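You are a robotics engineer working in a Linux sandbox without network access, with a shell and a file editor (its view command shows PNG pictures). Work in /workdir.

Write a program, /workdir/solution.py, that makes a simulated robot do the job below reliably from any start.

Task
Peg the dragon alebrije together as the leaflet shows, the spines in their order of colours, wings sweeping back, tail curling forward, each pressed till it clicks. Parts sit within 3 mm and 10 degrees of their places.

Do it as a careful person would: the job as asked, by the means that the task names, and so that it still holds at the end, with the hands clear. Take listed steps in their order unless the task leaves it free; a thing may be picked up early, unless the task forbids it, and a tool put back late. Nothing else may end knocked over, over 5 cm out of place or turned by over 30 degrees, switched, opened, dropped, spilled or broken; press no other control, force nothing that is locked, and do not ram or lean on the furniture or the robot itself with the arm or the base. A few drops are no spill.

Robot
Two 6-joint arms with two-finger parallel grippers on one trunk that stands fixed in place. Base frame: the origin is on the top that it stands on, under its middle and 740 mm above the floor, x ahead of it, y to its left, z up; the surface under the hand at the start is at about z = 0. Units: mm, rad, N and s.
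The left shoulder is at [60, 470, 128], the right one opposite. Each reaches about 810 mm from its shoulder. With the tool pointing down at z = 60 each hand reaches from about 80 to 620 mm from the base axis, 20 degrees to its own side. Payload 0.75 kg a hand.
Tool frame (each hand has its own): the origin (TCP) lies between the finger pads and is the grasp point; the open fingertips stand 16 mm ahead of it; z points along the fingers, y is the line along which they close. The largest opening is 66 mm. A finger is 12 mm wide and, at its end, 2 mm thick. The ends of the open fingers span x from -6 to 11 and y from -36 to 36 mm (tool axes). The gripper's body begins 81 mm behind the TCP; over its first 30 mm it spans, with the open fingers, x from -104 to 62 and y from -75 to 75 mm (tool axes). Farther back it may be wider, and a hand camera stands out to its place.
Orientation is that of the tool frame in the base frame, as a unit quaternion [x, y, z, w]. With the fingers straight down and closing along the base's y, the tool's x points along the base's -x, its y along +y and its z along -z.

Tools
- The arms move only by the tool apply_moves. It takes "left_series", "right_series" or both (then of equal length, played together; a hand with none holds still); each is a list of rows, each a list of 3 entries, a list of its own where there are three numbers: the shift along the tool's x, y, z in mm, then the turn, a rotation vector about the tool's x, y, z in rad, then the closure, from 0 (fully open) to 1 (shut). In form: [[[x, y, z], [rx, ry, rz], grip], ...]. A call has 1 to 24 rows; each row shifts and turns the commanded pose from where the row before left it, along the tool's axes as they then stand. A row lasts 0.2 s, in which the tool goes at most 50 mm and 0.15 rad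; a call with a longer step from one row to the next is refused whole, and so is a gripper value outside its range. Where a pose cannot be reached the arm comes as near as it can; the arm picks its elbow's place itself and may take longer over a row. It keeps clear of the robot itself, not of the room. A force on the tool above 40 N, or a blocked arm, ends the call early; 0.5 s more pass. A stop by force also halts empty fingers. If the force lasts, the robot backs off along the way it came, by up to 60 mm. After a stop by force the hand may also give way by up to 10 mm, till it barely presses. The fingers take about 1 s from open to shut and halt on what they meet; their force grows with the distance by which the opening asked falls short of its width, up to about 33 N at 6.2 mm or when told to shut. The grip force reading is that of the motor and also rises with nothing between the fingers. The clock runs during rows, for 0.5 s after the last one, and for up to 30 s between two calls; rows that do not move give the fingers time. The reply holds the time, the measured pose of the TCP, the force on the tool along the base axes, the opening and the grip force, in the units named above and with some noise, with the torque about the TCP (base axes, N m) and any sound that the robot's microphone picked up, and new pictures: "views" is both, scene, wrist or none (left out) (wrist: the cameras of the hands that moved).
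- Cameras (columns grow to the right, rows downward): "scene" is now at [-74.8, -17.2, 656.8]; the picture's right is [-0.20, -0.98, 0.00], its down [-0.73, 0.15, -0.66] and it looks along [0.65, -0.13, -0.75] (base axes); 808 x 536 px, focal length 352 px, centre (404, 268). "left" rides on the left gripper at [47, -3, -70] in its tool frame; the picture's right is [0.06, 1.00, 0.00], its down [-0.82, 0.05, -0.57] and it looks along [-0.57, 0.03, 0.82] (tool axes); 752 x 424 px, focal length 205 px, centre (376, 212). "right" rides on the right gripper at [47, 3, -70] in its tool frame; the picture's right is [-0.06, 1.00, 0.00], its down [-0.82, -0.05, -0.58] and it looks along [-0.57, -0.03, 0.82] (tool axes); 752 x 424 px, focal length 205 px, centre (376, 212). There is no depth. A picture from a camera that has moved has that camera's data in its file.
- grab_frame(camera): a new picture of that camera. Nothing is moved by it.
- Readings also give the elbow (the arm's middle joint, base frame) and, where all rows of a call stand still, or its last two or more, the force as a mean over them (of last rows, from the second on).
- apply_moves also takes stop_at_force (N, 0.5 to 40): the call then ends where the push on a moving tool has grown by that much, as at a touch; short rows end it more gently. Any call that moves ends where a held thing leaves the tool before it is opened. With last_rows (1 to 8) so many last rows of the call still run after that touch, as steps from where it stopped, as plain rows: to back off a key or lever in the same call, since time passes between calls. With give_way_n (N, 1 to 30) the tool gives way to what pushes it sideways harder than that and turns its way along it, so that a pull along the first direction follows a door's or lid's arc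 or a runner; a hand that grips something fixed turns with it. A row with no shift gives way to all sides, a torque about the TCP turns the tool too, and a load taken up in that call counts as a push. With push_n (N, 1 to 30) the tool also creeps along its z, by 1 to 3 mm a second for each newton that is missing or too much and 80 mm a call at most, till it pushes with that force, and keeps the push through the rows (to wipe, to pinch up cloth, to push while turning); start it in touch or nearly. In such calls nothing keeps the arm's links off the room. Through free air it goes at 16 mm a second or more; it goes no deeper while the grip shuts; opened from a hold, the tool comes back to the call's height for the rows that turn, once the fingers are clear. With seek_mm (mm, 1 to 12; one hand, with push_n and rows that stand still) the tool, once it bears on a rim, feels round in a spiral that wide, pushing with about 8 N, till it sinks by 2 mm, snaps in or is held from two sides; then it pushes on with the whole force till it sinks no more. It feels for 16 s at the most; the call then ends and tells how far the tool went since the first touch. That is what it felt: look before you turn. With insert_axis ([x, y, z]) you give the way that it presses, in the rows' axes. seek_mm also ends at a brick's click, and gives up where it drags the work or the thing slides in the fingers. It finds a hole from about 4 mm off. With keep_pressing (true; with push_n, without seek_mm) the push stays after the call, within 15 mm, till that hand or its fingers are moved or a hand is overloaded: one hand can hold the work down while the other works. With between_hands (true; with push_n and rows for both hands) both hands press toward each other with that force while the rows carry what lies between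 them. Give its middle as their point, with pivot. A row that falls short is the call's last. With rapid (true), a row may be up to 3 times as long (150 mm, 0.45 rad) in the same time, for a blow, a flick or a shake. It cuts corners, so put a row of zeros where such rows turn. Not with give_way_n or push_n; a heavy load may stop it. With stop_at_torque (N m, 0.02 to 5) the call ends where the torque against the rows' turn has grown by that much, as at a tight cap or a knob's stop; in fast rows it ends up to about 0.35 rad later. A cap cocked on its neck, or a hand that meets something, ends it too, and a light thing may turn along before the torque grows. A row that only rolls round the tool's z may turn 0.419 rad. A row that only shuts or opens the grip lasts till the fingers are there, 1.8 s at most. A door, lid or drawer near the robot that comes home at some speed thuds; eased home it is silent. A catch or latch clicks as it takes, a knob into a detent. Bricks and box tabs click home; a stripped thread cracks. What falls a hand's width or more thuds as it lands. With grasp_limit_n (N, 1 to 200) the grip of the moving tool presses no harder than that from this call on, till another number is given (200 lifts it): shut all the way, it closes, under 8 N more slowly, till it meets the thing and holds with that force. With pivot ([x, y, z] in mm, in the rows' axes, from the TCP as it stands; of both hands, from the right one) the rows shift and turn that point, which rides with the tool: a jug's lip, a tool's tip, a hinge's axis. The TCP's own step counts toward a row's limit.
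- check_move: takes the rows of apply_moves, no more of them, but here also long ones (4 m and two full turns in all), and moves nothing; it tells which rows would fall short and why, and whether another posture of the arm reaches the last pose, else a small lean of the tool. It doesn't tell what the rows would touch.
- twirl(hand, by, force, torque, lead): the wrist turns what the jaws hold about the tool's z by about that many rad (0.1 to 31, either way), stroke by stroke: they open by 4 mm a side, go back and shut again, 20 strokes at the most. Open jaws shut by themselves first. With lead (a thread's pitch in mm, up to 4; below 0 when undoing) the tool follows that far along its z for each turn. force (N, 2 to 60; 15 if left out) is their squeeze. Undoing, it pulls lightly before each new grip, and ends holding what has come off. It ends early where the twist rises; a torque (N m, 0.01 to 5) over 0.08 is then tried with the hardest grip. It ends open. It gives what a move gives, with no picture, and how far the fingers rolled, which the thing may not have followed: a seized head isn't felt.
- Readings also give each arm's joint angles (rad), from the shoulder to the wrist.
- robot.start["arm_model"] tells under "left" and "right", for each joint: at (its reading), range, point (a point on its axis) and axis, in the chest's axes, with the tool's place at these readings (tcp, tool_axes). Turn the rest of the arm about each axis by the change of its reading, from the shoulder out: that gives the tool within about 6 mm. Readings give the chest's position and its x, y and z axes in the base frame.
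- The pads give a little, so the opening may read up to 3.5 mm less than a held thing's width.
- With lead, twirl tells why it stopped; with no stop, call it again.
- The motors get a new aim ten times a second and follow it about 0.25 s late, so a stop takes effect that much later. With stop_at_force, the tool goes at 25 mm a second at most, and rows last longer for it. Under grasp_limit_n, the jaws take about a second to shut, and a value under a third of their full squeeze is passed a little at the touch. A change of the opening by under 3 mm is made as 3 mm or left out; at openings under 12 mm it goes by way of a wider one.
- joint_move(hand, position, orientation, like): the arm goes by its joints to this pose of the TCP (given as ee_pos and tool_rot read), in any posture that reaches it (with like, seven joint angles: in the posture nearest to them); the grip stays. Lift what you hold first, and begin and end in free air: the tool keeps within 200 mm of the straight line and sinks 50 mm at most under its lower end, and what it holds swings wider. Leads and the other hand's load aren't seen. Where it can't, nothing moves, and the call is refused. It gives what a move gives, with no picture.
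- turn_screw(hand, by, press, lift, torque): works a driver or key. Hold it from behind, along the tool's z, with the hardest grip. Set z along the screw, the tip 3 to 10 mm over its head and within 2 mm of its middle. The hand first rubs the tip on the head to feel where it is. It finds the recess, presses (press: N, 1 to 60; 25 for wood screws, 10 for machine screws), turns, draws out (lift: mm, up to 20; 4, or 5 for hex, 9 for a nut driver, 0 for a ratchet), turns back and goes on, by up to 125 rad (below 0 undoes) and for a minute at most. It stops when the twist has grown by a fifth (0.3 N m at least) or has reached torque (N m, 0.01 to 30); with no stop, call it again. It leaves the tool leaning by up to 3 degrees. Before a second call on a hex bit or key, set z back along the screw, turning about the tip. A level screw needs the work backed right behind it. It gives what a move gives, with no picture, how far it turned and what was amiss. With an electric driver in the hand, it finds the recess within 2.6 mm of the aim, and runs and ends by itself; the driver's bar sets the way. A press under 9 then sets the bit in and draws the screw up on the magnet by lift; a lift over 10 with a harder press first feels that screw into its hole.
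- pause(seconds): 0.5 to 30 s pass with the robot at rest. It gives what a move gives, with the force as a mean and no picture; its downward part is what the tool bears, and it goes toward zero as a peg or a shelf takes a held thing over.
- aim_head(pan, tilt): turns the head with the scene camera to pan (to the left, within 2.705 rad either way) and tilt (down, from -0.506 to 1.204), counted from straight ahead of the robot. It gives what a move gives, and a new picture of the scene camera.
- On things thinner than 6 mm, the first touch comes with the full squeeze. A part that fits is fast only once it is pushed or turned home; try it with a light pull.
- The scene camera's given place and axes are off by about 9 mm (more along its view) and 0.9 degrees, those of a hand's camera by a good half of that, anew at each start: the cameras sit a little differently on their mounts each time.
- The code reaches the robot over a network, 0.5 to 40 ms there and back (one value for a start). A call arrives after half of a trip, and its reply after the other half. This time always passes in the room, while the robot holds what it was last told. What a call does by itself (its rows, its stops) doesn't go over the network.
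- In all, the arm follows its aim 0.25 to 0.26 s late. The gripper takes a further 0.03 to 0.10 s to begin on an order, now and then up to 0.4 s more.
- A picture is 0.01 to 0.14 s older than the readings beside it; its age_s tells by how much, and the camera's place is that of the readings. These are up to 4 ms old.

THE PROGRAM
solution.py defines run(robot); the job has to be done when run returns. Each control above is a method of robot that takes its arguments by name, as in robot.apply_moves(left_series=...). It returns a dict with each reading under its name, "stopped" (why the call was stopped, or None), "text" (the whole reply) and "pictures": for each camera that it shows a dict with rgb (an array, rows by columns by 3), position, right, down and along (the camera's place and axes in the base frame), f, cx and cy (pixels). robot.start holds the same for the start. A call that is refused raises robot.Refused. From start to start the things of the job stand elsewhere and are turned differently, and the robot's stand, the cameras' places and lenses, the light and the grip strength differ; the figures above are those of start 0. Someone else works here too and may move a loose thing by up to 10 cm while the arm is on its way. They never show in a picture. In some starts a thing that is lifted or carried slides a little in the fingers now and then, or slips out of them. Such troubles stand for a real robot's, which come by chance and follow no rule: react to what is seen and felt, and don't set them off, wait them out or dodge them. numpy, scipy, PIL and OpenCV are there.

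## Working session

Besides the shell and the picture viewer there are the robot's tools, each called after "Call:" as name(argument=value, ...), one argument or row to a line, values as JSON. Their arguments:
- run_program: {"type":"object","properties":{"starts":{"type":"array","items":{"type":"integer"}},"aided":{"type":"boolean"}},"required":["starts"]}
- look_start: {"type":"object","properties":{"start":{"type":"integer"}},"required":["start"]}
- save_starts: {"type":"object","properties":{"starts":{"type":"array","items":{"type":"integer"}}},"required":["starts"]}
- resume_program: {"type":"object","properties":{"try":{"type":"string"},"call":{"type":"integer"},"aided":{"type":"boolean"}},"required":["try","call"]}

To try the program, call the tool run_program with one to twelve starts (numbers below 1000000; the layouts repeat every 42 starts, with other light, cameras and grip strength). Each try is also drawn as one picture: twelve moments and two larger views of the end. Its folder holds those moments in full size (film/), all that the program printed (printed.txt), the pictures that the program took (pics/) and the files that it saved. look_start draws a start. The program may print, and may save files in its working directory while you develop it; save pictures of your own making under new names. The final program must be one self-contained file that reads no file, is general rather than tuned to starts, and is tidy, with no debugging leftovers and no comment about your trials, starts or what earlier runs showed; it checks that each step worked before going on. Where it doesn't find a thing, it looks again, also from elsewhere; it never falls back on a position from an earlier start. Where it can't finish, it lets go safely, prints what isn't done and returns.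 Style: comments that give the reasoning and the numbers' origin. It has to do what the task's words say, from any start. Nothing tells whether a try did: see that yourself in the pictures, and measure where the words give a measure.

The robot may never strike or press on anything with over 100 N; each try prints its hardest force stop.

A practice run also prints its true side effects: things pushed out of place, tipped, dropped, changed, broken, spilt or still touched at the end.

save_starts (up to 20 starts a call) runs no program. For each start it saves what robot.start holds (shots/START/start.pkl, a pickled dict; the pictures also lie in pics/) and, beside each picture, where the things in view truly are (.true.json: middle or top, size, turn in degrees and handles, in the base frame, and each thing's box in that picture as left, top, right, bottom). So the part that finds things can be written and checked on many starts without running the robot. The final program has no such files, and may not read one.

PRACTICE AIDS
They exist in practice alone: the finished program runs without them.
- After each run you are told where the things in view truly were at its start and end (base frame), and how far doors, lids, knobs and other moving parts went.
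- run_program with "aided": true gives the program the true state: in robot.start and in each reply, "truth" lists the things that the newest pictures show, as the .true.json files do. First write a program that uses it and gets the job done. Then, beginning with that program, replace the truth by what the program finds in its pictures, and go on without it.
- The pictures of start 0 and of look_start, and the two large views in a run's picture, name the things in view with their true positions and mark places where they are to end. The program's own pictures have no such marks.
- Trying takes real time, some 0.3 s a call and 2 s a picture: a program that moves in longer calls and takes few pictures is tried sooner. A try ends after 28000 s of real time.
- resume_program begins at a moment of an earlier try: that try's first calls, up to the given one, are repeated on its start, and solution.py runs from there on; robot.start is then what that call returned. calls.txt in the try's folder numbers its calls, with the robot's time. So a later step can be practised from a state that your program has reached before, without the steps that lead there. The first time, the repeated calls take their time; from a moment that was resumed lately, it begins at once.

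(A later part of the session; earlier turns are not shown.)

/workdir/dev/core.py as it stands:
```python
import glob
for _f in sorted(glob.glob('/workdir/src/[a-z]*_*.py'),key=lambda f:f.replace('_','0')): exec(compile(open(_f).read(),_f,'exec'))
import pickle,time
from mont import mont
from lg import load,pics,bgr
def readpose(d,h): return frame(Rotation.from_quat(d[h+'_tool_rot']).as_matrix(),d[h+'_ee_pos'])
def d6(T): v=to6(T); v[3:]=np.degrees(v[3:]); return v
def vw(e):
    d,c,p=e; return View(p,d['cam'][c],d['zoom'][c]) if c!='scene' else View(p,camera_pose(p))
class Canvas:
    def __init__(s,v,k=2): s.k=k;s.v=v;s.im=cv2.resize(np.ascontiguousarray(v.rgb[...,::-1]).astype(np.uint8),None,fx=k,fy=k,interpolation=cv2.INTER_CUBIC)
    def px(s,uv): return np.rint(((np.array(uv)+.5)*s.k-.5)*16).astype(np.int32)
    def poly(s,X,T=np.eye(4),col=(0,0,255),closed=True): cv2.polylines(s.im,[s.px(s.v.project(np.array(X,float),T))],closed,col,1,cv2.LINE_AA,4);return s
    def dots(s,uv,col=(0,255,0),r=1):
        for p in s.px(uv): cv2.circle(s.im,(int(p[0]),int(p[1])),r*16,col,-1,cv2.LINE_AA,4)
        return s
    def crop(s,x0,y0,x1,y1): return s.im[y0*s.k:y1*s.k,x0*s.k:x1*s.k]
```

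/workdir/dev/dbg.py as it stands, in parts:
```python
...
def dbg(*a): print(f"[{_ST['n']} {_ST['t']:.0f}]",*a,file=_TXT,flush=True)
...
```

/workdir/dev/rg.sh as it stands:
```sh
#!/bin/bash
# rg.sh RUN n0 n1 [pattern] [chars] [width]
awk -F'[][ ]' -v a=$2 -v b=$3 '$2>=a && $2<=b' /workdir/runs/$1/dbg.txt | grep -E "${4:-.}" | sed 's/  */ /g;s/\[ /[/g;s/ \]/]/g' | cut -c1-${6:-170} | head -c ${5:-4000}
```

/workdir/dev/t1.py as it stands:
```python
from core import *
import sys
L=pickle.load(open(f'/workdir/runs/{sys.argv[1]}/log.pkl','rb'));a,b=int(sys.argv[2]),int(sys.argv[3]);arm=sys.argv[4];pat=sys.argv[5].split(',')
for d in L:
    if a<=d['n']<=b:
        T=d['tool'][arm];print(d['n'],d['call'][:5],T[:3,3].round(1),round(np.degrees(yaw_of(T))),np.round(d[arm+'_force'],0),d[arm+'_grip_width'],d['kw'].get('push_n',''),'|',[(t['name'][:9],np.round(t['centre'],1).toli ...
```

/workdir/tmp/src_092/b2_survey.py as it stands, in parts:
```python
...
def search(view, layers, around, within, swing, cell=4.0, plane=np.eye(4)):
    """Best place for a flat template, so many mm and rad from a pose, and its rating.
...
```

```bash
cd /workdir && for r in runs/097_* runs/098_* runs/099_*; do echo $r; bash dev/rg.sh $(basename $r) 0 9999 '=====|truth|TROUBLE|snap' 3300 150 | sed "s/'//g"; done
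```

```text
runs/097_start1010
[464 0] ===== tail board
[519 772] truth 5 [0.29, 0.009, 0.957] [(body, 62.0, 0), (wing, 56.0, 3), (wing, 56.0, 3), (tail, 126.0, 1)] tcp [147.3 1.1 116.7] F [15. -10.
[540 793] truth 8 [0.281, 0.044, 0.959] [(body, 62.0, 0), (wing, 56.0, 3), (wing, 56.0, 3), (tail, 126.0, 1)] tcp [150.4 2.9 202.3] F [17. -11
[541 795] truth 13 [0.281, 0.044, 0.959] [(body, 62.0, 0), (wing, 56.0, 3), (wing, 56.0, 3), (tail, 125.0, 2)] tcp [148.8 4. 201.4] F [13. -9.
[542 797] REPLY None [heard: snap]
[542 797] truth 18 [0.281, 0.044, 0.959] [(body, 62.0, 0), (wing, 56.0, 3), (wing, 56.0, 3), (tail, 125.0, 2)] tcp [148.6 4.2 201.] F [12. -7.
[546 800] ===== wing board
[574 841] truth 5 [-0.191, 0.003, 0.982] [(body, 62.0, 0), (wing, 56.0, 4), (wing, 126.0, 0), (tail, 124.0, 0)] tcp [-11.8 29.5 122.6] F [1. -
[588 862] truth 8 [-0.001, -0.002, 1.0] [(body, 62.0, 0), (wing, 56.0, 4), (wing, 126.0, 0), (tail, 124.0, 0)] tcp [-9.2 29.2 185.9] F [4. -5.
[589 864] REPLY None [heard: snap]
[589 864] truth 13 [-0.001, -0.002, 1.0] [(body, 62.0, 0), (wing, 56.0, 4), (wing, 124.0, 1), (tail, 124.0, 0)] tcp [-8.5 28.9 184.7] F [3. -3
[593 867] ===== wing board
[614 899] truth 5 [-0.192, 0.001, 0.981] [(body, 62.0, 0), (wing, 125.0, 0), (wing, 125.0, 0), (tail, 124.0, 0)] tcp [-11.4 -29.2 123.] F [0. 
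[628 920] truth 8 [0.001, -0.004, 1.0] [(body, 62.0, 0), (wing, 125.0, 0), (wing, 125.0, 0), (tail, 124.0, 0)] tcp [-8.9 -29.1 186.] F [6. -8.
[629 921] REPLY None [heard: snap]
[629 921] truth 13 [0.001, -0.004, 1.0] [(body, 62.0, 0), (wing, 124.0, 1), (wing, 125.0, 0), (tail, 124.0, 0)] tcp [-8.8 -29.2 184.7] F [3. -
runs/098_start1047
[462 0] ===== tail board
[507 730] REPLY None [heard: snap]
[507 730] truth 5 [0.31, 0.007, 0.951] [(body, 62.0, 0), (wing, 56.0, 3), (wing, 56.0, 3), (tail, 125.0, 2)] tcp [147.8 1.3 117.6] F [9. -13. 
[512 736] ===== wing board
[538 775] truth 5 [-0.183, 0.016, 0.983] [(body, 62.0, 0), (wing, 56.0, 3), (wing, 126.0, 0), (tail, 124.0, 0)] tcp [-10.9 29. 123.1] F [-0. -
[550 794] truth 8 [-0.001, -0.004, 1.0] [(body, 62.0, 0), (wing, 56.0, 3), (wing, 126.0, 0), (tail, 124.0, 0)] tcp [-9.2 29. 185.9] F [2. -9. 
[551 796] REPLY None [heard: snap]
[551 796] truth 13 [-0.001, -0.004, 1.0] [(body, 62.0, 0), (wing, 56.0, 3), (wing, 124.0, 1), (tail, 124.0, 0)] tcp [-9.6 28.7 184.2] F [1. -6
[555 799] ===== wing board
[580 834] truth 5 [-0.176, 0.011, 0.984] [(body, 62.0, 0), (wing, 126.0, 0), (wing, 125.0, 0), (tail, 124.0, 0)] tcp [-10.2 -28.6 123.4] F [2.
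[596 856] truth 8 [0.001, 0.004, 1.0] [(body, 62.0, 0), (wing, 126.0, 0), (wing, 125.0, 0), (tail, 124.0, 0)] tcp [-8.7 -28.8 186.1] F [3. -14
[597 857] REPLY None [heard: snap]
[597 857] truth 13 [0.001, 0.004, 1.0] [(body, 62.0, 0), (wing, 124.0, 1), (wing, 125.0, 0), (tail, 124.0, 0)] tcp [-8.9 -28.8 184.2] F [2. -9
runs/099_start1048
[448 0] ===== tail board
[514 772] truth 5 [-0.191, -0.004, 0.982] [(body, 62.0, 0), (wing, 56.0, 3), (wing, 56.0, 3), (tail, 136.0, 4)] tcp [144.8 0.8 131.6] F [5. -1
[529 788] truth 8 [-0.296, -0.003, 0.955] [(body, 62.0, 0), (wing, 56.0, 3), (wing, 56.0, 3), (tail, 38.0, 117)] tcp [145.9 1.7 188.3] F [6. -
[533 792] TROUBLE the tail has not clicked
[533 792] ===== tail slot
[543 812] truth 8 [-0.294, -0.0, 0.956] [(body, 62.0, 0), (wing, 56.0, 3), (wing, 56.0, 3), (tail, 38.0, 117)] tcp [146.6 1.8 188.8] F [6. -20
[547 815] TROUBLE the tail has not clicked
[547 815] ===== tail slot
[560 855] TROUBLE the tail lies where no hand can take it
[560 855] ===== tail lost
[571 889] TROUBLE no tail lies there
[582 909] TROUBLE the tail is not between the fingers
[582 909] ===== tail board
[596 931] TROUBLE the tail is not between the fingers
[596 931] ===== tail board
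[609 970] TROUBLE the tail lies where no hand can take it
[609 970] ===== tail lost
[620 1005] TROUBLE no tail lies there
[631 1025] TROUBLE the tail is not between the fingers
[631 1025] ===== tail board
[641 1040] TROUBLE the tail is not between the fingers
[642 1044] ===== wing board
[674 1080] truth 5 [0.085, 0.004, 0.996] [(body, 62.0, 0), (wing, 56.0, 3), (wing, 126.0, 0), (tail, 38.0, 117)] tcp [-15.1 28.8 124.2] F [-1.
[688 1100] truth 8 [0.001, -0.004, 1.0] [(body, 62.0, 0), (wing, 56.0, 3), (wing, 126.0, 0), (tail, 38.0, 117)] tcp [-4.1 29.1 188.6] F [-1. -
[689 1102] truth 13 [0.001, -0.004, 1.0] [(body, 62.0, 0), (wing, 56.0, 3), (wing, 125.0, 1), (tail, 38.0, 117)] tcp [-5.7 28.4 186.9] F [-1. 
[690 1104] REPLY None [heard: snap]
[690 1104] truth 18 [0.001, -0.004, 1.0] [(body, 62.0, 0), (wing, 56.0, 3), (wing, 124.0, 1), (tail, 38.0, 117)] tcp [-6.5 27.9 185.4] F [-2. 
[694 1107] ===== wing board
[707 1124] TROUBLE the wing has shifted in the fingers
[707 1124] ===== wing hand
[716 1152] TROUBLE the wing is not made out
[716 1152] ===== wing askew
[783 1251] truth 5 [-0.077, 0.007, 0.997] [(body, 62.0, 0), (wing, 126.0, 0), (wing, 125.0, 0), (tail, 38.0, 117)] tcp [-12.6 -28.8 118.4] F [
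[802 1270] truth 8 [-0.003, -0.004, 1.0] [(body, 62.0, 0), (wing, 126.0, 0), (wing, 125.0, 0), (tail, 38.0, 117)] tcp [-4.3 -29.4 188.5] F [-0
[803 1272] REPLY None [heard: snap]
[803 1272] truth 13 [-0.003, -0.004, 1.0] [(body, 62.0, 0), (wing, 124.0, 1), (wing, 125.0, 0), (tail, 38.0, 117)] tcp [-5.2 -29.6 185.9] F [-
```

```bash
cd /workdir && bash dev/rg.sh 099_start1048 470 520 'held|PECK|hover|press|closed|REPLY|innov' 3000 200; cd dev; python t1.py 099_start1048 495 520 right tail | cut -c1-170; bash rg.sh 099_start1048 547 572 'fallen|hull|width|room|lies|faces' 2000 160;  bash rg.sh 099_start1048 705 785 'held|faces|exam|peg|handed|PECK|TROUBLE' 2000 160
```

```text
[472 714] left dragon innov [-0.08 -0.27 0.19 0.04 0.19 0.] True -> [172.35 68.3 130.12]
[475 718] hover [[-0.1, -0.4, 0.0]] [0.07 -0.06 0.02]
[482 730] left dragon innov [-1.8 5.69 -0.33 0.01 0.03 -2.73] True -> [238.4 -15.95 157.75]
[485 740] right right board innov [-0.38 1.42 0.57 -0.04 0.02 0.02] True -> [220.21 -259.63 -126.25]
[487 742] right right board innov [-0.45 0.98 0.18 0.03 -0.01 -0.08] True -> [220.58 -259.77 -126.22]
[493 747] hover [[0.5, 1.7, 1.3], [0.0, -1.0, 0.1], [-0.5, 0.7, -0.3]] [-0.23 0.18 0.15]
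[494 748] closed 11.1 [0.61 -0.51 5.78] [0.37 -0.28 0.71 0.14 -0.15 0.64]
[498 752] held 0.98 [0. 0.] [0. -0. 0.] 11.1
[498 752] right right board innov [-1.33 1.07 0.2 0. 0.02 0.17] True -> [222.08 -259.42 -126.05]
[499 757] held 0.81 [8.5 0.] [0. -8.5 0.] 11.1
[499 757] right dragon innov [-1.06 1.4 -0.4 -0. 0.09 0.11] True -> [238.49 -16.77 157.82]
[501 761] held 0.81 [8.5 0.] [0. -8.5 0.] 11.1
[501 761] right dragon innov [-0.63 1.69 -0.45 -0.02 0.06 -0.03] True -> [238.51 -17.2 157.86]
[509 768] hover [[-1.2, 1.3, 8.5], [0.8, 0.8, 3.6], [-1.1, -0.5, 0.7], [0.5, -0.1, -0.2]] [0. -0.21 -0.25]
[513 771] PECK tail (0, 0) 2 [-4.18 1.91 2.2 3.91 3.5 6.21 3.8 6.61 4.4]
[514 772] press 5 -0.3 [0.49 13.48 7.37] 11.1
495 joint [ 211.5 -323.2   55.2] -127 [-5. -4.  6.] 11.1  | [('green tai', [205.0, -332.0, 63.0], -126.0, 2)]
496 joint [ 212.  -322.9   59.5] -127 [-1. -0. -8.] 11.1  | [('green tai', [205.0, -332.0, 67.0], -126.0, 2)]
497 joint [ 212.9 -322.1   74.5] -127 [ 0.  0. -7.] 11.1  | [('green tai', [206.0, -331.0, 82.0], -126.0, 2)]
498 apply [ 214.6 -322.2  135.6] -127 [ 1.  1. -6.] 11.1  | [('green tai', [207.0, -331.0, 143.0], -127.0, 2)]
499 apply [169.7  13.4 179.2] 158 [ 3. 18.  5.] 11.1  | [('green tai', [161.0, 17.0, 184.0], 158.0, 5)]
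500 apply [104.9  37.5 157.8] 158 [-0.  1.  3.] 11.1  | [('green tai', [97.0, 42.0, 162.0], 158.0, 5)]
501 apply [104.9  37.4 157.6] 158 [-0.  0.  3.] 11.1  | [('green tai', [97.0, 42.0, 162.0], 158.0, 5)]
502 joint [105.6  37.5 150.8] 158 [ 1. 13.  4.] 11.1  | [('green tai', [98.0, 41.0, 154.0], 158.0, 5)]
503 joint [105.7  37.  133.3] 158 [ 1. 14.  2.] 11.1  | [('green tai', [98.0, 41.0, 137.0], 158.0, 5)]
504 joint [105.5  36.2 149.9] 158 [-0. -1. -6.] 11.1  | [('green tai', [97.0, 40.0, 154.0], 158.0, 5)]
505 joint [103.7  37.5 138.2] 158 [ 1. 19.  2.] 11.1  | [('green tai', [96.0, 41.0, 142.0], 158.0, 5)]
506 joint [106.1  36.7 151.4] 158 [ 0.  0. -6.] 11.1  | [('green tai', [98.0, 40.0, 156.0], 158.0, 5)]
507 joint [105.7  37.9 141.1] 158 [ 1. 20.  2.] 11.1  | [('green tai', [98.0, 42.0, 145.0], 158.0, 5)]
508 joint [105.6  35.9 152.7] 158 [-0.  1. -5.] 11.1  | [('green tai', [97.0, 40.0, 157.0], 158.0, 5)]
509 joint [104.1  37.4 142. ] 158 [ 1. 19.  2.] 11.1  | [('green tai', [96.0, 41.0, 146.0], 158.0, 5)]
510 joint [103.9  37.7 135.9] 158 [ 1. 18.  2.] 11.1  | [('green tai', [96.0, 41.0, 140.0], 158.0, 4)]
511 joint [103.9  37.9 133.9] 158 [ 1. 17.  4.] 11.1  | [('green tai', [96.0, 41.0, 138.0], 158.0, 4)]
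512 joint [103.9  37.6 131.6] 158 [ 1. 17.  4.] 11.1  | [('green tai', [96.0, 41.0, 136.0], 158.0, 4)]
513 joint [103.9  37.4 131.2] 158 [ 0. 18.  4.] 11.1  | [('green tai', [96.0, 41.0, 135.0], 158.0, 4)]
514 apply [104.1  36.7 131.6] 158 [ 0. 10.  8.] 11.1 5 | [('green tai', [96.0, 40.0, 136.0], 158.0, 4)]
515 joint [103.9  35.3 132.1] 158 [ -1. -10.  -4.] 11.1  | [('green tai', [96.0, 39.0, 136.0], 158.0, 4)]
516 apply [103.9  35.4 133. ] 158 [-2. -9. -3.] 34.1  | [('green tai', [51.0, 59.0, 38.0], -27.0, 117)]
517 joint [103.1  37.1 139.8] 158 [ 1. -2. -6.] 34.1  | [('green tai', [51.0, 59.0, 38.0], -27.0, 117)]
518 joint [103.   38.1 155.5] 158 [-0. -4. -5.] 34.1  | [('green tai', [51.0, 59.0, 38.0], -27.0, 117)]
519 apply [101.6  41.1 247.8] 157 [ -1. -18.  -8.] 34.1  | [('green tai', [51.0, 59.0, 38.0], -27.0, 117)]
520 apply [102.4  41.4 244.7] 157 [ -1. -15.  -8.] 30.2  | [('green tai', [51.0, 59.0, 38.0], -27.0, 117)]
[547 815] travel right [289.23 -467.44 298.8] room 41 0
[549 820] travel left [235.97 381.33 157.63] room 140 0
[550 823] travel left [288.36 463.9 299.64] room 140 0
[551 826] fallen None 0.0 [20 -760 10]
[552 828] travel right [174.98 -228.83 251.66] room 138 0
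[553 830] fallen right board 0.0 [20 -760 10]
[554 832] travel right [217.78 -71.08 252.13] room 74 0
[555 835] fallen dragon 0.15 [20 80 10]
[555 835] travel right [289.23 -467.43 298.8] room 88 0
[556 839] travel left [-25.19 140.4 101.43] room 50 0
[557 844] hull 3811 [36.33 70.82 46.5]
[557 844] travel left [71.61 135.57 145.56] room 35 1
[559 851] hull 154 [22.26 75.42 26.72]
[559 851] travel left [30.32 140.32 131.36] room 53 0
[560 855] hull 69 [35.43 67.6 32.91]
[560 855] width [11.38 109.43] [3.2 74.]
[560 855] room right -20.903082090017676
[560 855] TROUBLE the tail lies where no hand can take it
[560 855] travel left [288.36 463.9 299.64] room 90 0
[562 860] fallen None 0.0 [20 -760 10]
[563 862] travel right [174.98 -228.83 251.66] room 138 0
[564 864] fallen right board 0.0 [20 -760 10]
[565 865] travel right [217.78 -71.08 252.13] room 74 0
[566 869] fallen dragon 0.15 [20 80 10]
[566 869] travel right [289.23 -467.43 298.8] room 88 0
[567 873] travel left [-25.19 140.4 101.43] room 50 0
[568 878] hull 3784 [36.7 71.37 46.74]
[568 878] travel left [69. 108.68 123.96] room 48 1
[570 885] hull 184 [15.55 79.3 18.21]
[570 885] travel left [24.01 144.25 122.62] room 45 0
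[571 889] hull 10 [24.25 74.8 10.7]
[571 889] TROUBLE no tail lies there
[572 890] travel left [259.4 37.12 257.29] room 51 0
[707 1124] held 0.77 [9.5 14.32] [-9.07 -7.88 14.32] 5.9
[707 1124] TROUBLE the wing has shifted in the fingers
[711 1137] faces [0.41] [-1.04 0.47 0.34 -0. 0.02 -0.]
[711 1137] examined c[165. -53. 269.] off[0.2 -0. -2.7] tilt 46/45 yaw 172/173.0 [0.76 -0.47 49.06 179.08 0.02 15.3]
[716 1152] faces [0.2] [-6.24 0.22 4.41 0. 0.08 0.01]
[716 1152] TROUBLE the wing is not made out
[722 1173] faces [0.42] [-0.84 0.43 0.31 -0. 0.02 -0.]
[722 1173] examined c[165. -53. 267.] off[-0.1 -0.6 -3.4] tilt 46/46 yaw 172/173.0 [0.95 -0.43 49.12 179.17 0.02 15.21]
[726 1184] faces [0.39] [-1.88 -0.36 0.01 0.01 0.01 -0.]
[726 1184] peg c[222. -54. 276.] off[0.9 -0.2 -2.3] tilt 43/43 yaw 176/177.0
[755 1220] handed c[162. -39. 297.] off[0.6 -0.3 -3.3] tilt 46/46 yaw 164/165.0 [0.03 0. 5.21 0. 0.66 0.]
[757 1227] held 0.79 [0. 4.01] [-2.3 0.01 4.01] 5.9
[759 1230] held 0.82 [1. 5.73] [-3.28 -0.93 5.73] 5.9
[770 1239] PECK wing (0, 0) 3 [-5. 1.98 1.9 3.18 1.6 3.18 5.9 3.18 5.4 3.17 8.2]
[774 1242] held 0.8 [1. 5.73] [-3.28 -0.93 5.73] 5.9
[782 1249] PECK wing (0, 0) 3 [-3.03 2.77 2.8 4.95 2.1 6.05 2.3 7.75 2.4]
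```

```bash
cd /workdir; cat > dev/dp.py <<'E'
import glob,re,sys,numpy as np,collections
R=collections.defaultdict(list)
for g in sys.argv[1:]:
  for f in sorted(glob.glob(f'/workdir/runs/{g}*/dbg.txt')):
    if '067_start1048' in f or '067_start1042' in f: continue
    L=open(f).readlines()
    for i,l in enumerate(L):
        m=re.search(r'PECK (.*?) \(.*\) \S+ \[(.*)\]',l)
        if not m: continue
        v=[float(x) for x in m[2].split()];d=v[-2];out=[];snap=None
        for k in L[i+1:i+9]:
            p=re.search(r'press (\d+) (\S+) ',k)
            if p: out.append(round(d+float(p[2]),1))
            elif 'snap' in k: snap=len(out)
            else: break
        if out: R[m[1].split()[-1]].append((out[0],out,snap,round(d,1),f.split('/')[-2]))
for k,v in R.items():
    print(k,len(v),np.percentile([x[0] for x in v],(1,5,50,95,99)).round(1))
    for x in sorted(v,key=lambda x:x[0])[:7]: print('  ',x[1:])
E
python dev/dp.py 047 052 056 067 093; cat dev/h2.py | head -40
```

```text
spine 329 [10.5 11.1 12.6 13.7 13.9]
   ([6.7, 6.9, 10.0, 14.3], 3, 6.7, '056_start1034')
   ([9.7, 9.8, 10.8], 2, 7.1, '047_start6')
   ([10.4, 10.6, 11.0, 11.9], 3, 7.8, '047_start40')
   ([10.5, 10.9, 11.2, 13.7], 3, 8.0, '047_start33')
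   ([10.5, 10.6, 11.6], 2, 6.7, '067_start1049')
   ([10.6, 11.5], 1, 8.2, '067_start1049')
   ([10.7, 11.8], 1, 6.6, '047_start13')
horn 24 [10.4 11.  11.4 12.6 12.7]
   ([10.2, 10.3], None, 7.0, '047_start6')
   ([11.0, 11.4], None, 8.7, '047_start2')
   ([11.1, 11.3], None, 6.6, '047_start1')
   ([11.1, 11.4], None, 7.7, '047_start2')
   ([11.1, 11.3], None, 7.4, '047_start5')
   ([11.1, 11.4], None, 8.1, '047_start6')
   ([11.2, 11.4], None, 7.0, '047_start13')
ear 94 [10.5 11.5 12.1 13.2 13.8]
   ([9.0, 9.8], 1, 7.5, '052_start1024')
   ([10.6, 10.8, 11.9], 2, 7.2, '047_start4')
   ([11.0, 11.3, 12.2], 2, 7.3, '056_start1033')
   ([11.5, 11.9, 12.0, 14.2], 3, 7.3, '047_start6')
   ([11.5, 11.7, 11.9, 16.2], 3, 7.0, '052_start1022')
   ([11.5, 11.6, 12.6], 2, 7.2, '056_start1037')
   ([11.5, 11.7, 12.0, 18.1], 3, 9.0, '067_start1008')
tail 46 [10.5 10.8 12.1 13.4 13.8]
   ([10.4], 0, 7.7, '052_start1024')
   ([10.7, 11.6], 1, 7.5, '056_start1033')
   ([10.8, 12.3], 1, 8.8, '052_start1027')
   ([10.8, 11.8, 12.8], 2, 6.6, '056_start1038')
   ([10.8, 12.5], 1, 6.5, '056_start1039')
   ([10.9, 11.2, 11.4, 17.8], 3, 7.7, '052_start1017')
   ([11.1, 12.8], 1, 7.8, '052_start1016')
wing 90 [11.4 11.5 12.2 13.3 13.6]
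   ([10.6, 10.7, 11.9], 2, 7.1, '052_start1024')
   ([11.5, 11.6, 12.7], 2, 7.1, '047_start4')
   ([11.5, 12.5], 1, 7.4, '052_start1019')
   ([11.5, 11.6, 12.7], 2, 7.2, '056_start1033')
   ([11.5, 11.7, 12.8], 2, 7.7, '056_start1036')
   ([11.6, 11.6, 11.8, 15.5, 29.2], None, 7.4, '047_start5')
   ([11.6, 11.7, 11.8, 15.2, 28.7], 4, 8.5, '052_start1017')
from core import *
import sys,re,os
def episodes(globs,names):
    out=[]
    for g in globs:
      for f in sorted(glob.glob(f'/workdir/runs/{g}')):
        cache=f+'/ep_'+names+'.pkl'
        if os.path.exists(cache): out+=pickle.load(open(cache,'rb'));continue
        L={}
        for d in pickle.load(open(f+'/log.pkl','rb')):
            if d['pictures']: L[d['n']]=d
        name='';cur=None;E=[]
        for l in open(f+'/dbg.txt'):
            if not l.startswith('['): continue
            try: n=int(l[1:].split()[0])
            except: continue
            if '=====' in l: name=l.split('=====')[1].split()[0]
            if name not in names.split(','): continue
            def pk(n):
                d=L[n];c=list(d['pictures'])[0];return dict(p=d['pictures'][c],pose=inv(d['tool'][c])@d['cam'][c],zoom=d['zoom'][c],tool=d['tool'][c],state=d['state'])
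            if ' closed ' in l and n in L: cur=dict(run=f.split('/')[-1],name=name,ref=pk(n),seq=[],truth=None);E.append(cur)
            if ' held ' in l and cur and n in L:
                v=[float(x) for x in re.findall(r'-?\d+\.?\d*(?:e-?\d+)?',l.split('held')[1])];cur['seq'].append((pk(n),v))
            if 'PECK' in l and cur and cur['seq']:
                x=float(re.search(r'\((-?[\d.]+),',l).group(1));cur['truth']=cur['seq'][-1][1][3]-x;cur['np']=cur.get('np',0)+1
        pickle.dump(E,open(cache,'wb'));out+=E
    return out
def V(k): return View({**k['p'],'rgb':cv2.imdecode(k['p']['rgb'],1)},k['pose'],k['zoom'])
def setup(e):
    part=[p for p in leaflet_steps() if p.name.startswith(e['name'])][0]
    B=on_table(*e['ref']['state'][-3:]) if part.board=='right board' else on_table(*e['ref']['state'][-6:-3])
    g=min(part.grasps,key=lambda g:abs(wrap(yaw_of(part.standing(B)@g)-yaw_of(e['ref']['tool']))))
    return part,g
if __name__=='__main__':
    errs=[]
    for e in episodes(sys.argv[2:],sys.argv[1]):
        if e['truth'] is None: continue
        part,g=setup(e);h=Hold(part,inv(g),V(e['ref']));o=[];t=time.time()
        for k,v in e['seq']:
            q=h.follow(V(k));tip=carry(inv(h.first)@h.pose,[0,0,-14])
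```

```bash
cd /workdir && wc -l src/*.py && cat dev/final.sh dev/mk.sh
```

```text
    72 src/a_geom.py
    99 src/b2_survey.py
   391 src/b_vision.py
   320 src/c_rig.py
   435 src/d_room.py
   975 src/e_job.py
  2292 total
#!/bin/bash
# final build: sources without the debug lines -> $1 (default solution.py)
cd /workdir; python3 - "${1:-solution.py}" <<'P'
import sys
parts=[open('src/'+f+'.py').read() for f in('a_geom','b_vision','b2_survey','c_rig','d_room','e_job')]
s='\n\n\n'.join(''.join(l for l in p.splitlines(True) if 'dbg(' not in l).strip('\n') for p in parts)+'\n'
open(sys.argv[1],'w').write(s);compile(s,'x','exec');print(len(s.splitlines()),'lines, longest',max(map(len,s.splitlines())))
P
#!/bin/bash
# mk.sh [exp.py] : debug build
cd /workdir; cat src/a_geom.py src/b_vision.py src/b2_survey.py src/c_rig.py src/d_room.py src/e_job.py "$@" dev/dbg.py > solution.py; python3 -m py_compile solution.py
```

```bash
cd /workdir && sed -n 1,330p src/e_job.py
```

```text
# ---------------------------------------------------------------------------
# The job
# ---------------------------------------------------------------------------

CRUISE = 255.0  # at this height of the TCP, a carried peg passes 20 mm over the finished dragon
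# A slot takes a tip from 1.3 mm off. Along the pads (x), where the part can slide, the search goes wider,
# and first toward the head, since a top-heavy part slips toward the tail.
FEELING = ((0, 0), (0, 0), (-2, 0), (2, 0), (-4, 0), (0, 1.6), (0, -1.6), (4, 0),
           (2, 1.6), (-2, -1.6), (2, -1.6), (-2, 1.6), (-6, 0), (6, 0))
FORCES = 8, 13, 18, 24, 30  # N. Pegs differ in what they take; 30 is the most that the robot pushes with
FETCHING = 26  # the opening for a part that has slipped: 7 mm or more to spare on each side
EYE = np.array([47, 0, -70])  # the hand camera's stated place in the tool frame
GAZE = 0.31  # rad from the fingers' line to the free part of the hand's picture


def aim(point, yaw, pitch, distance):
    """Tool pose that shows a point in the free part of the hand's picture, above the fingers."""
    T = turn(z=yaw) @ DOWN @ turn(y=pitch)
    return shift(*point - carry(T, EYE + distance * np.array([-np.sin(GAZE), 0, np.cos(GAZE)]))) @ T


def gripped(T, grasp, tool):
    """Pose in the tool frame of a part at T on which the fingers have shut, near the meant grasp.

    The pads centre the part and lay it flat; along them it stays as it was.
    """
    return inv(grasp @ from6(to6(inv(T @ grasp) @ tool) * [1, 0, 1, 0, 1, 0]))


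class Job:
    def __init__(self, robot):
        self.rig, self.parts = Rig(robot), leaflet_steps()
        self.left, self.right = self.rig.arms
        self.paint = self.leaflet = self.overview = None
        self.bias = np.zeros(2)  # how far the head camera misplaces things
        self.holder = None  # the arm that holds the rump down

    # ----- where things are -----

    def other(self, arm):
        return self.right if arm is self.left else self.left

    def arm_for(self, part):
        return getattr(self, part.hand)

    def on_board(self, board):
        return [p for p in self.parts if p.board == board and p.state == "board"]

    def empty_sockets(self, board):
        return [p.socket for p in self.parts if p.board == board and p.state != "board"]

    def dragon_balls(self, D, parts=None):
        parts = [p for p in self.parts if p.state in ("slot", "home")] if parts is None else parts
        return np.concatenate([placed(D, DRAGON)] + [placed(p.seated(D), p.balls) for p in parts])

    def board_balls(self, board):
        B = self.rig.place(board)
        return np.concatenate([placed(B, BOARD_BALLS)] + [placed(p.standing(B), p.balls) for p in self.on_board(board)])

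    def tall_balls(self):
        return POLE if self.leaflet is None else np.r_[POLE, placed(self.leaflet, LEAFLET)]

    def all_balls(self, arm):
        """All that is in an arm's way; with None, all but the arms."""
        return np.concatenate([self.tall_balls(), self.dragon_balls(self.rig.place("dragon"))]
                              + [self.board_balls(board) for board in ("left board", "right board")]
                              + [arm_balls(other, other.tool()) for other in self.rig.arms if arm not in (None, other)])

    def rough_place(self, view, cues, thing, around, within, swing):
        if thing == "dragon":
            rating, T = search(view, dragon_template(cues), around, within, swing)
        else:
            spots = [(*p.socket, 36) for p in self.on_board(thing)]
            spots += [(p.socket[0] + 30, p.socket[1], 80) for p in self.on_board(thing) if p.top[1] > 80]
            rating, T = search(view, board_template(cues, np.array(spots).reshape(-1, 3)), around, within, swing)
        dbg('rough', thing, round(rating, 2), T[:2, 3], np.degrees(yaw_of(T)))
        return T if rating > 0.45 else None

    def survey(self):
        """Find everything with the head camera, the arms out of its way."""
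        missing, found = {"dragon": 0, "left board": 340, "right board": -340}, {}
        for pan, tilt in ((0, 1.0), (0.5, 0.85), (-0.5, 0.85)):
            picture = self.rig.call("aim_head", pan=pan, tilt=tilt)["pictures"]["scene"]
            view = View(picture, shift(*-self.bias) @ camera_pose(picture))
            cues = Cues(view)
            if pan == 0:
                self.overview = view
                rating, T = search(view, leaflet_template(cues), on_table(450, 0, -np.pi / 2), 280, 1.0)
                self.leaflet = T if rating > 0.25 else self.leaflet
            for thing, y in list(missing.items()):
                # At first a thing may be turned any way; later it has at most been pushed aside.
                around, within, swing = ((on_table(300, y, 0), 300, np.pi) if self.paint is None
                                         else (self.rig.place(thing), 200, 1.2))
                T = self.rough_place(view, cues, thing, around, within, swing)
                if T is not None:
                    found[thing] = T
                    del missing[thing]
            if not missing:
                return found
        if self.paint is None:
            raise Trouble("not found: " + ", ".join(missing))
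        return found

    def observe(self, arm, thing, picture=None):
        """Measure a thing's place in a hand picture. Returns its pose as seen, or None."""
        picture = arm.look() if picture is None else picture
        view, T, spread = arm.view(picture), self.rig.place(thing), self.rig.spread(arm, thing)
        unsure = np.hypot(*spread[:2]) > 25
        if thing != "dragon":
            found = fit_board(view, T, spread, 34 if unsure else 14, self.empty_sockets(thing))
        elif self.paint is not None:
            found = self.paint.fit(view, T, spread, 50 if unsure else 12)
        else:
            found = fit_slots(view, T, spread)
            if found is None and unsure:  # from afar, head and rump look much alike
                found = fit_slots(view, T @ turn(z=np.pi), spread)
                if found is not None:
                    self.rig.forget(thing, T @ turn(z=np.pi))
        if found is None:
            dbg('NOT SEEN', thing)
            return None
        seen = inv(view.pose) @ found[0]
        flat = self.rig.update(arm, thing, seen, found[1])
        dbg(arm.name, thing, 'innov', d6(inv(T) @ found[0]), flat, '->', self.rig.state[self.rig.THINGS[thing]] * [1, 1, 57.3])
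        return arm.camera() @ seen if flat else None

    # ----- getting about -----

    def travel(self, arm, goal, look=False):
        """Up, across and down to a pose, round the leaflet, the pole and the other arm."""
        def raised(T):
            top = arm.towards(T, CRUISE - T[2, 3])
            high = [shift(*-d * arm.outward(T), max(CRUISE - T[2, 3], 0)) @ T for d in range(0, 100, 5)]
            return [top, next((T for T in high if arm.slack(T) > 0), top)]

        if np.linalg.norm(to6(inv(arm.tool()) @ goal) * [1, 1, 0, 100, 100, 100]) < 25:
            return arm.move(goal, look=look).get("pictures", {}).get(arm.name)
        balls, goal = self.all_balls(arm), arm.reading_for(goal)
        up, down = raised(arm.command), raised(goal)[::-1]
        a, b = arm.joints(up[1]), arm.joints(down[0])
        best = -np.inf, None
        # Ways by one or two corners, each drawn in toward the shoulder.
        for corners in [()] + [((share, radius),) for radius in (400, 330, 260) for share in (0.5, 0.8, 0.2)] + [
                ((0, radius), (1, radius)) for radius in (400, 330, 260)]:
            via = []
            for share, radius in corners:
                q = a + share * (b - a)
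                x, y = arm.shoulder[:2] + radius * np.array([np.cos(q[0]), np.sin(q[0])])
                via.append(frame(arm.forward(q)[:3, :3], (x, y, CRUISE)))
            poses = arm.path(up[1], via + down[:1], 40, 0.25) + down[:1]
            room = min(min(clearance(arm, T, balls, arm.opening), 400 * (arm.slack(T) + 0.1)) for T in poses)
            if room > best[0] + 3:
                best = room, via
            if room > 30:
                break
        dbg('  travel', arm.name, goal[:3, 3], 'room', round(best[0]), len(best[1]))
        reply = arm.play(arm.rows(up + best[1] + down + [goal]) + arm.still(1), look=look)
        return reply["pictures"][arm.name] if look else None

    def park(self, arm):
        goal = shift(290, arm.shoulder[1], 300) @ DOWN
        if np.linalg.norm(arm.read[:3, 3] - goal[:3, 3]) > 40:
            self.travel(arm, goal)

    def look_at(self, arm, point, yaw, pitch, distance):
        """A picture of a point from the free pose that comes nearest to the one asked for."""
        balls = self.all_balls(arm)
        changes = [(0.26 * i, 0.15 * j, 30 * k) for i in range(-11, 13) for j in range(-6, 3) for k in range(3)]
        for turned, tilted, farther in sorted(changes, key=lambda c: 0.4 * abs(c[0]) + abs(c[1]) + c[2] / 150):
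            T = aim(point, yaw + turned, pitch + tilted, distance + farther)
            out = np.hypot(*(T[:2, 3] - arm.shoulder[:2]))
            if arm.slack(T) > 0.08 and out > 150 and clearance(arm, T, balls, 66) > 30:
                return self.travel(arm, T, look=True)
        raise Trouble(f"the {arm.name} hand has no place to look from")

    def across(self, arm, T):
        """The hand's yaw that lays a thing's length across the picture, with the camera on the near side."""
        out = np.arctan2(*(T[:2, 3] - arm.shoulder[:2])[::-1])
        return min((yaw_of(T) + side * np.pi / 2 for side in (-1, 1)), key=lambda yaw: abs(wrap(yaw - out)))

    # ----- getting to know the robot and the things -----

    def calibrate(self, rough, aside):
        """Look at the dragon and its own board with each hand, and learn the arms' errors from that."""
        self.rig.reset()
        for thing, T in rough.items():
            self.rig.forget(thing, T)
        paint, sightings = Paint(), 0
        for arm in sorted(self.rig.arms, key=lambda arm: np.linalg.norm(arm.shoulder - rough["dragon"][:3, 3])):
            board, shots, boards = arm.name + " board", [], []
            # Views from differing sides and slants tell the joints' offsets from the camera's.
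            for x, turned, pitch in ((-40, 0, 0.15), (30, 0, 0.15), (-10, -0.5 * arm.side, -0.35)):
                D = self.rig.place("dragon")
                picture = self.look_at(arm, carry(D, [x, 0, 100]), self.across(arm, D) + turned + aside, pitch, 175)
                shots.append((picture, arm.opening))
                seen = self.observe(arm, "dragon", picture)
                if seen is not None:
                    paint.learn(arm.view(picture), seen)
                    sightings += 1
            for turned, pitch, opening in ((0, 0, 66), (np.pi / 2, 0, 40), (0, -0.4, 66)):
                B = self.rig.place(board)
                arm.open_to(opening)
                picture = self.look_at(arm, carry(B, [0, 0, 18]), yaw_of(B) + turned + aside, pitch, 210)
                shots.append((picture, arm.opening))
                seen = self.observe(arm, board, picture)
                if seen is not None:
                    boards.append((arm.view(picture), seen))
            self.park(arm)
            fingers = find_fingers([(View(picture, arm.mount, arm.zoom), opening) for picture, opening in shots])
            if fingers is None or len(boards) < 2 or sightings < 2:
                raise Trouble(f"the {arm.name} camera did not make out its fingers, its board and the dragon")
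            arm.fingers = inv(arm.mount) @ fingers
            dbg('fingers', d6(fingers), 'cal', np.degrees(self.rig.state[arm.errors][:6]))
            if arm is self.left:
                self.sort_spines(boards)
        return paint

    def sort_spines(self, boards):
        """Give each colour the socket in which it stands."""
        shown = np.zeros((7, 7))
        for view, B in boards:
            cues = Cues(view)
            uv = view.project([np.c_[lattice(x + np.arange(-5, 6), y + np.arange(-2, 3)), np.full(55, 40)]
                               for x, y in SPINE_SOCKETS], B)
            shown += [view.sample(uv, np.float32(cues.paint * np.exp(-(cues.hue_off(hue) / 16) ** 2))).mean(1)
                      for hue in HUES.values()]
        sockets = linear_sum_assignment(shown, maximize=True)[1]
        dbg('colours', sockets, shown[range(7), sockets])
        for part, socket in zip(self.parts, sockets):
            part.socket = SPINE_SOCKETS[socket]

    def has_moved(self, thing, before):
        """Whether a thing looks different in two head pictures taken alike."""
        balls = self.dragon_balls(self.rig.place(thing)) if thing == "dragon" else self.board_balls(thing)
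        patch = np.pad(lattice(range(-12, 13, 3), range(-12, 13, 3)), ((0, 0), (0, 1)))
        uv = before.project(balls[::3, None, :3] + patch)
        old, new = (view.sample(uv[before.holds(uv)]) for view in (before, self.overview))
        share = np.mean(np.abs(old - new * old.mean(0) / new.mean(0)).max(1) > 40)
        dbg('changed', thing, round(share, 3))
        return share > 0.05

    def prepare(self):
        """A thing that is moved during the calibration would spoil it, so it is then done again."""
        for arm in self.rig.arms:
            arm.move(shift(290, arm.shoulder[1], 300) @ DOWN)
        rough = self.survey()
        for aside in (0, 0.3, -0.3, 0.6, -0.6):
            before = self.overview
            try:
                paint = self.calibrate(rough, aside)
            except Trouble as trouble:
                print(trouble)
                dbg('TROUBLE', trouble)
                paint = None
                self.get_clear()
            again = self.survey()
            if paint is not None and not any([self.has_moved(thing, before) for thing in rough]):
                break
            rough = again
        if paint is None:
            raise Trouble("the cameras could not be calibrated")
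        self.paint = paint
        self.bias = np.median([T[:2, 3] - self.rig.place(thing)[:2, 3] for thing, T in rough.items()], axis=0)
        if self.leaflet is not None:
            self.leaflet = shift(*-self.bias) @ self.leaflet

    # ----- the dragon's place -----

    def needs_hold(self, part):
        """The head overhangs the front legs: a push of 10 N there tips the dragon."""
        return bool(SLOTS[part.slot, 0] < -60)

    def grasps(self, part):
        return part.grasps if part.hold is None else [inv(part.hold.pose)]

    def best_grasp(self, part, D, arm=None):
        """The most room (mm) that a grasp has at the board and at the dragon, and that grasp."""
        arm, fixed = arm or self.arm_for(part), self.tall_balls()
        helper = self.other(arm)
        helping = arm_balls(helper, D @ BACK) if self.needs_hold(part) else np.zeros((0, 4))
        tall = np.r_[fixed, helping]
        earlier = self.dragon_balls(D, self.parts[:self.parts.index(part)])
        options = []
        for grasp in self.grasps(part):
            put = part.seated(D) @ grasp
            roll = arm.joints(put)[5] - self.rig.state[arm.errors][5]
            room = min(clearance(arm, put, tall), 150 * arm.slack(shift(z=65) @ put), 200 * (3.02 - abs(roll)))
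            if self.needs_hold(part):
                room = min(room, 150 * helper.slack(shift(z=60) @ D @ BACK), clearance(helper, D @ BACK, fixed))
            if part.state == "board":
                take = part.standing(self.rig.place(part.board)) @ grasp
                given = room_at(arm, take, fixed)  # sliding the dragon does not change this, so any room will do
                room = min(room, clearance(arm, take, np.r_[earlier, helping]), np.inf if given > 0 else given)
                options.append((min(room, given, 25) - 1e-3 * len(options), room, grasp))
            else:
                options.append((room, room, grasp))
        return max(options, key=lambda option: option[0])[1:]

    def plan_room(self, part, margin, squeeze=0):
        """A slide to a place that suits this part and the others of its stage, if possible the next stage too."""
        stages = [[p for p in self.parts[k:m] if p.state in ("board", "hand")] for k, m in ((0, 7), (7, 11), (11, 14))]
        now = next(k for k, stage in enumerate(stages) if part in stage)
        stages = [[p for p in stages[now] if p.hand == part.hand]] + [stage for stage in stages[now + 1:] if stage]

        def reach(stage, D):
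            """Least slack of the arms' joints over the ends of a stage."""
            slacks = [np.max([self.arm_for(p).slack(p.seated(D) @ shift(z=65) @ g) for g in self.grasps(p)], axis=0)
                      for p in (stage[0], stage[-1])]
            helper = self.other(self.arm_for(stage[0]))
            return np.min(slacks + [helper.slack(D @ shift(z=60) @ BACK)] * self.needs_hold(stage[0]), axis=0)

        def beyond(D):
            return len(stages) > 1 and reach(stages[1], D) < 0.8 * margin / 150

        def wanted(D):
            own = reach(stages[0], D)
            stretched = np.maximum(0.4 - own, 0)  # a bent arm is stiffer
            return np.where(own > margin / 150, 600 * stretched, np.inf) + 500 * beyond(D)

        def fault(D):
            if any(self.best_grasp(p, D)[0] < margin for p in stages[0][::-1]):
                return np.inf
            if len(stages) == 1 or beyond(D):
                return 0
            return 500 * any(self.best_grasp(p, D)[0] < 0.8 * margin for p in stages[1][::-1])

        free = [arm for arm in self.rig.arms if not any(p.held and self.arm_for(p) is arm for p in self.parts)]
        taken = {p.name for p in self.parts if p.state in ("slot", "home")}
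        grasps = [RUMP] * ("tail" not in taken) + [SNOUT_LEANING if "horn" in taken else SNOUT]
        plates = np.array([[*arm.shoulder[:2], 0, 125] for arm in self.rig.arms])
```

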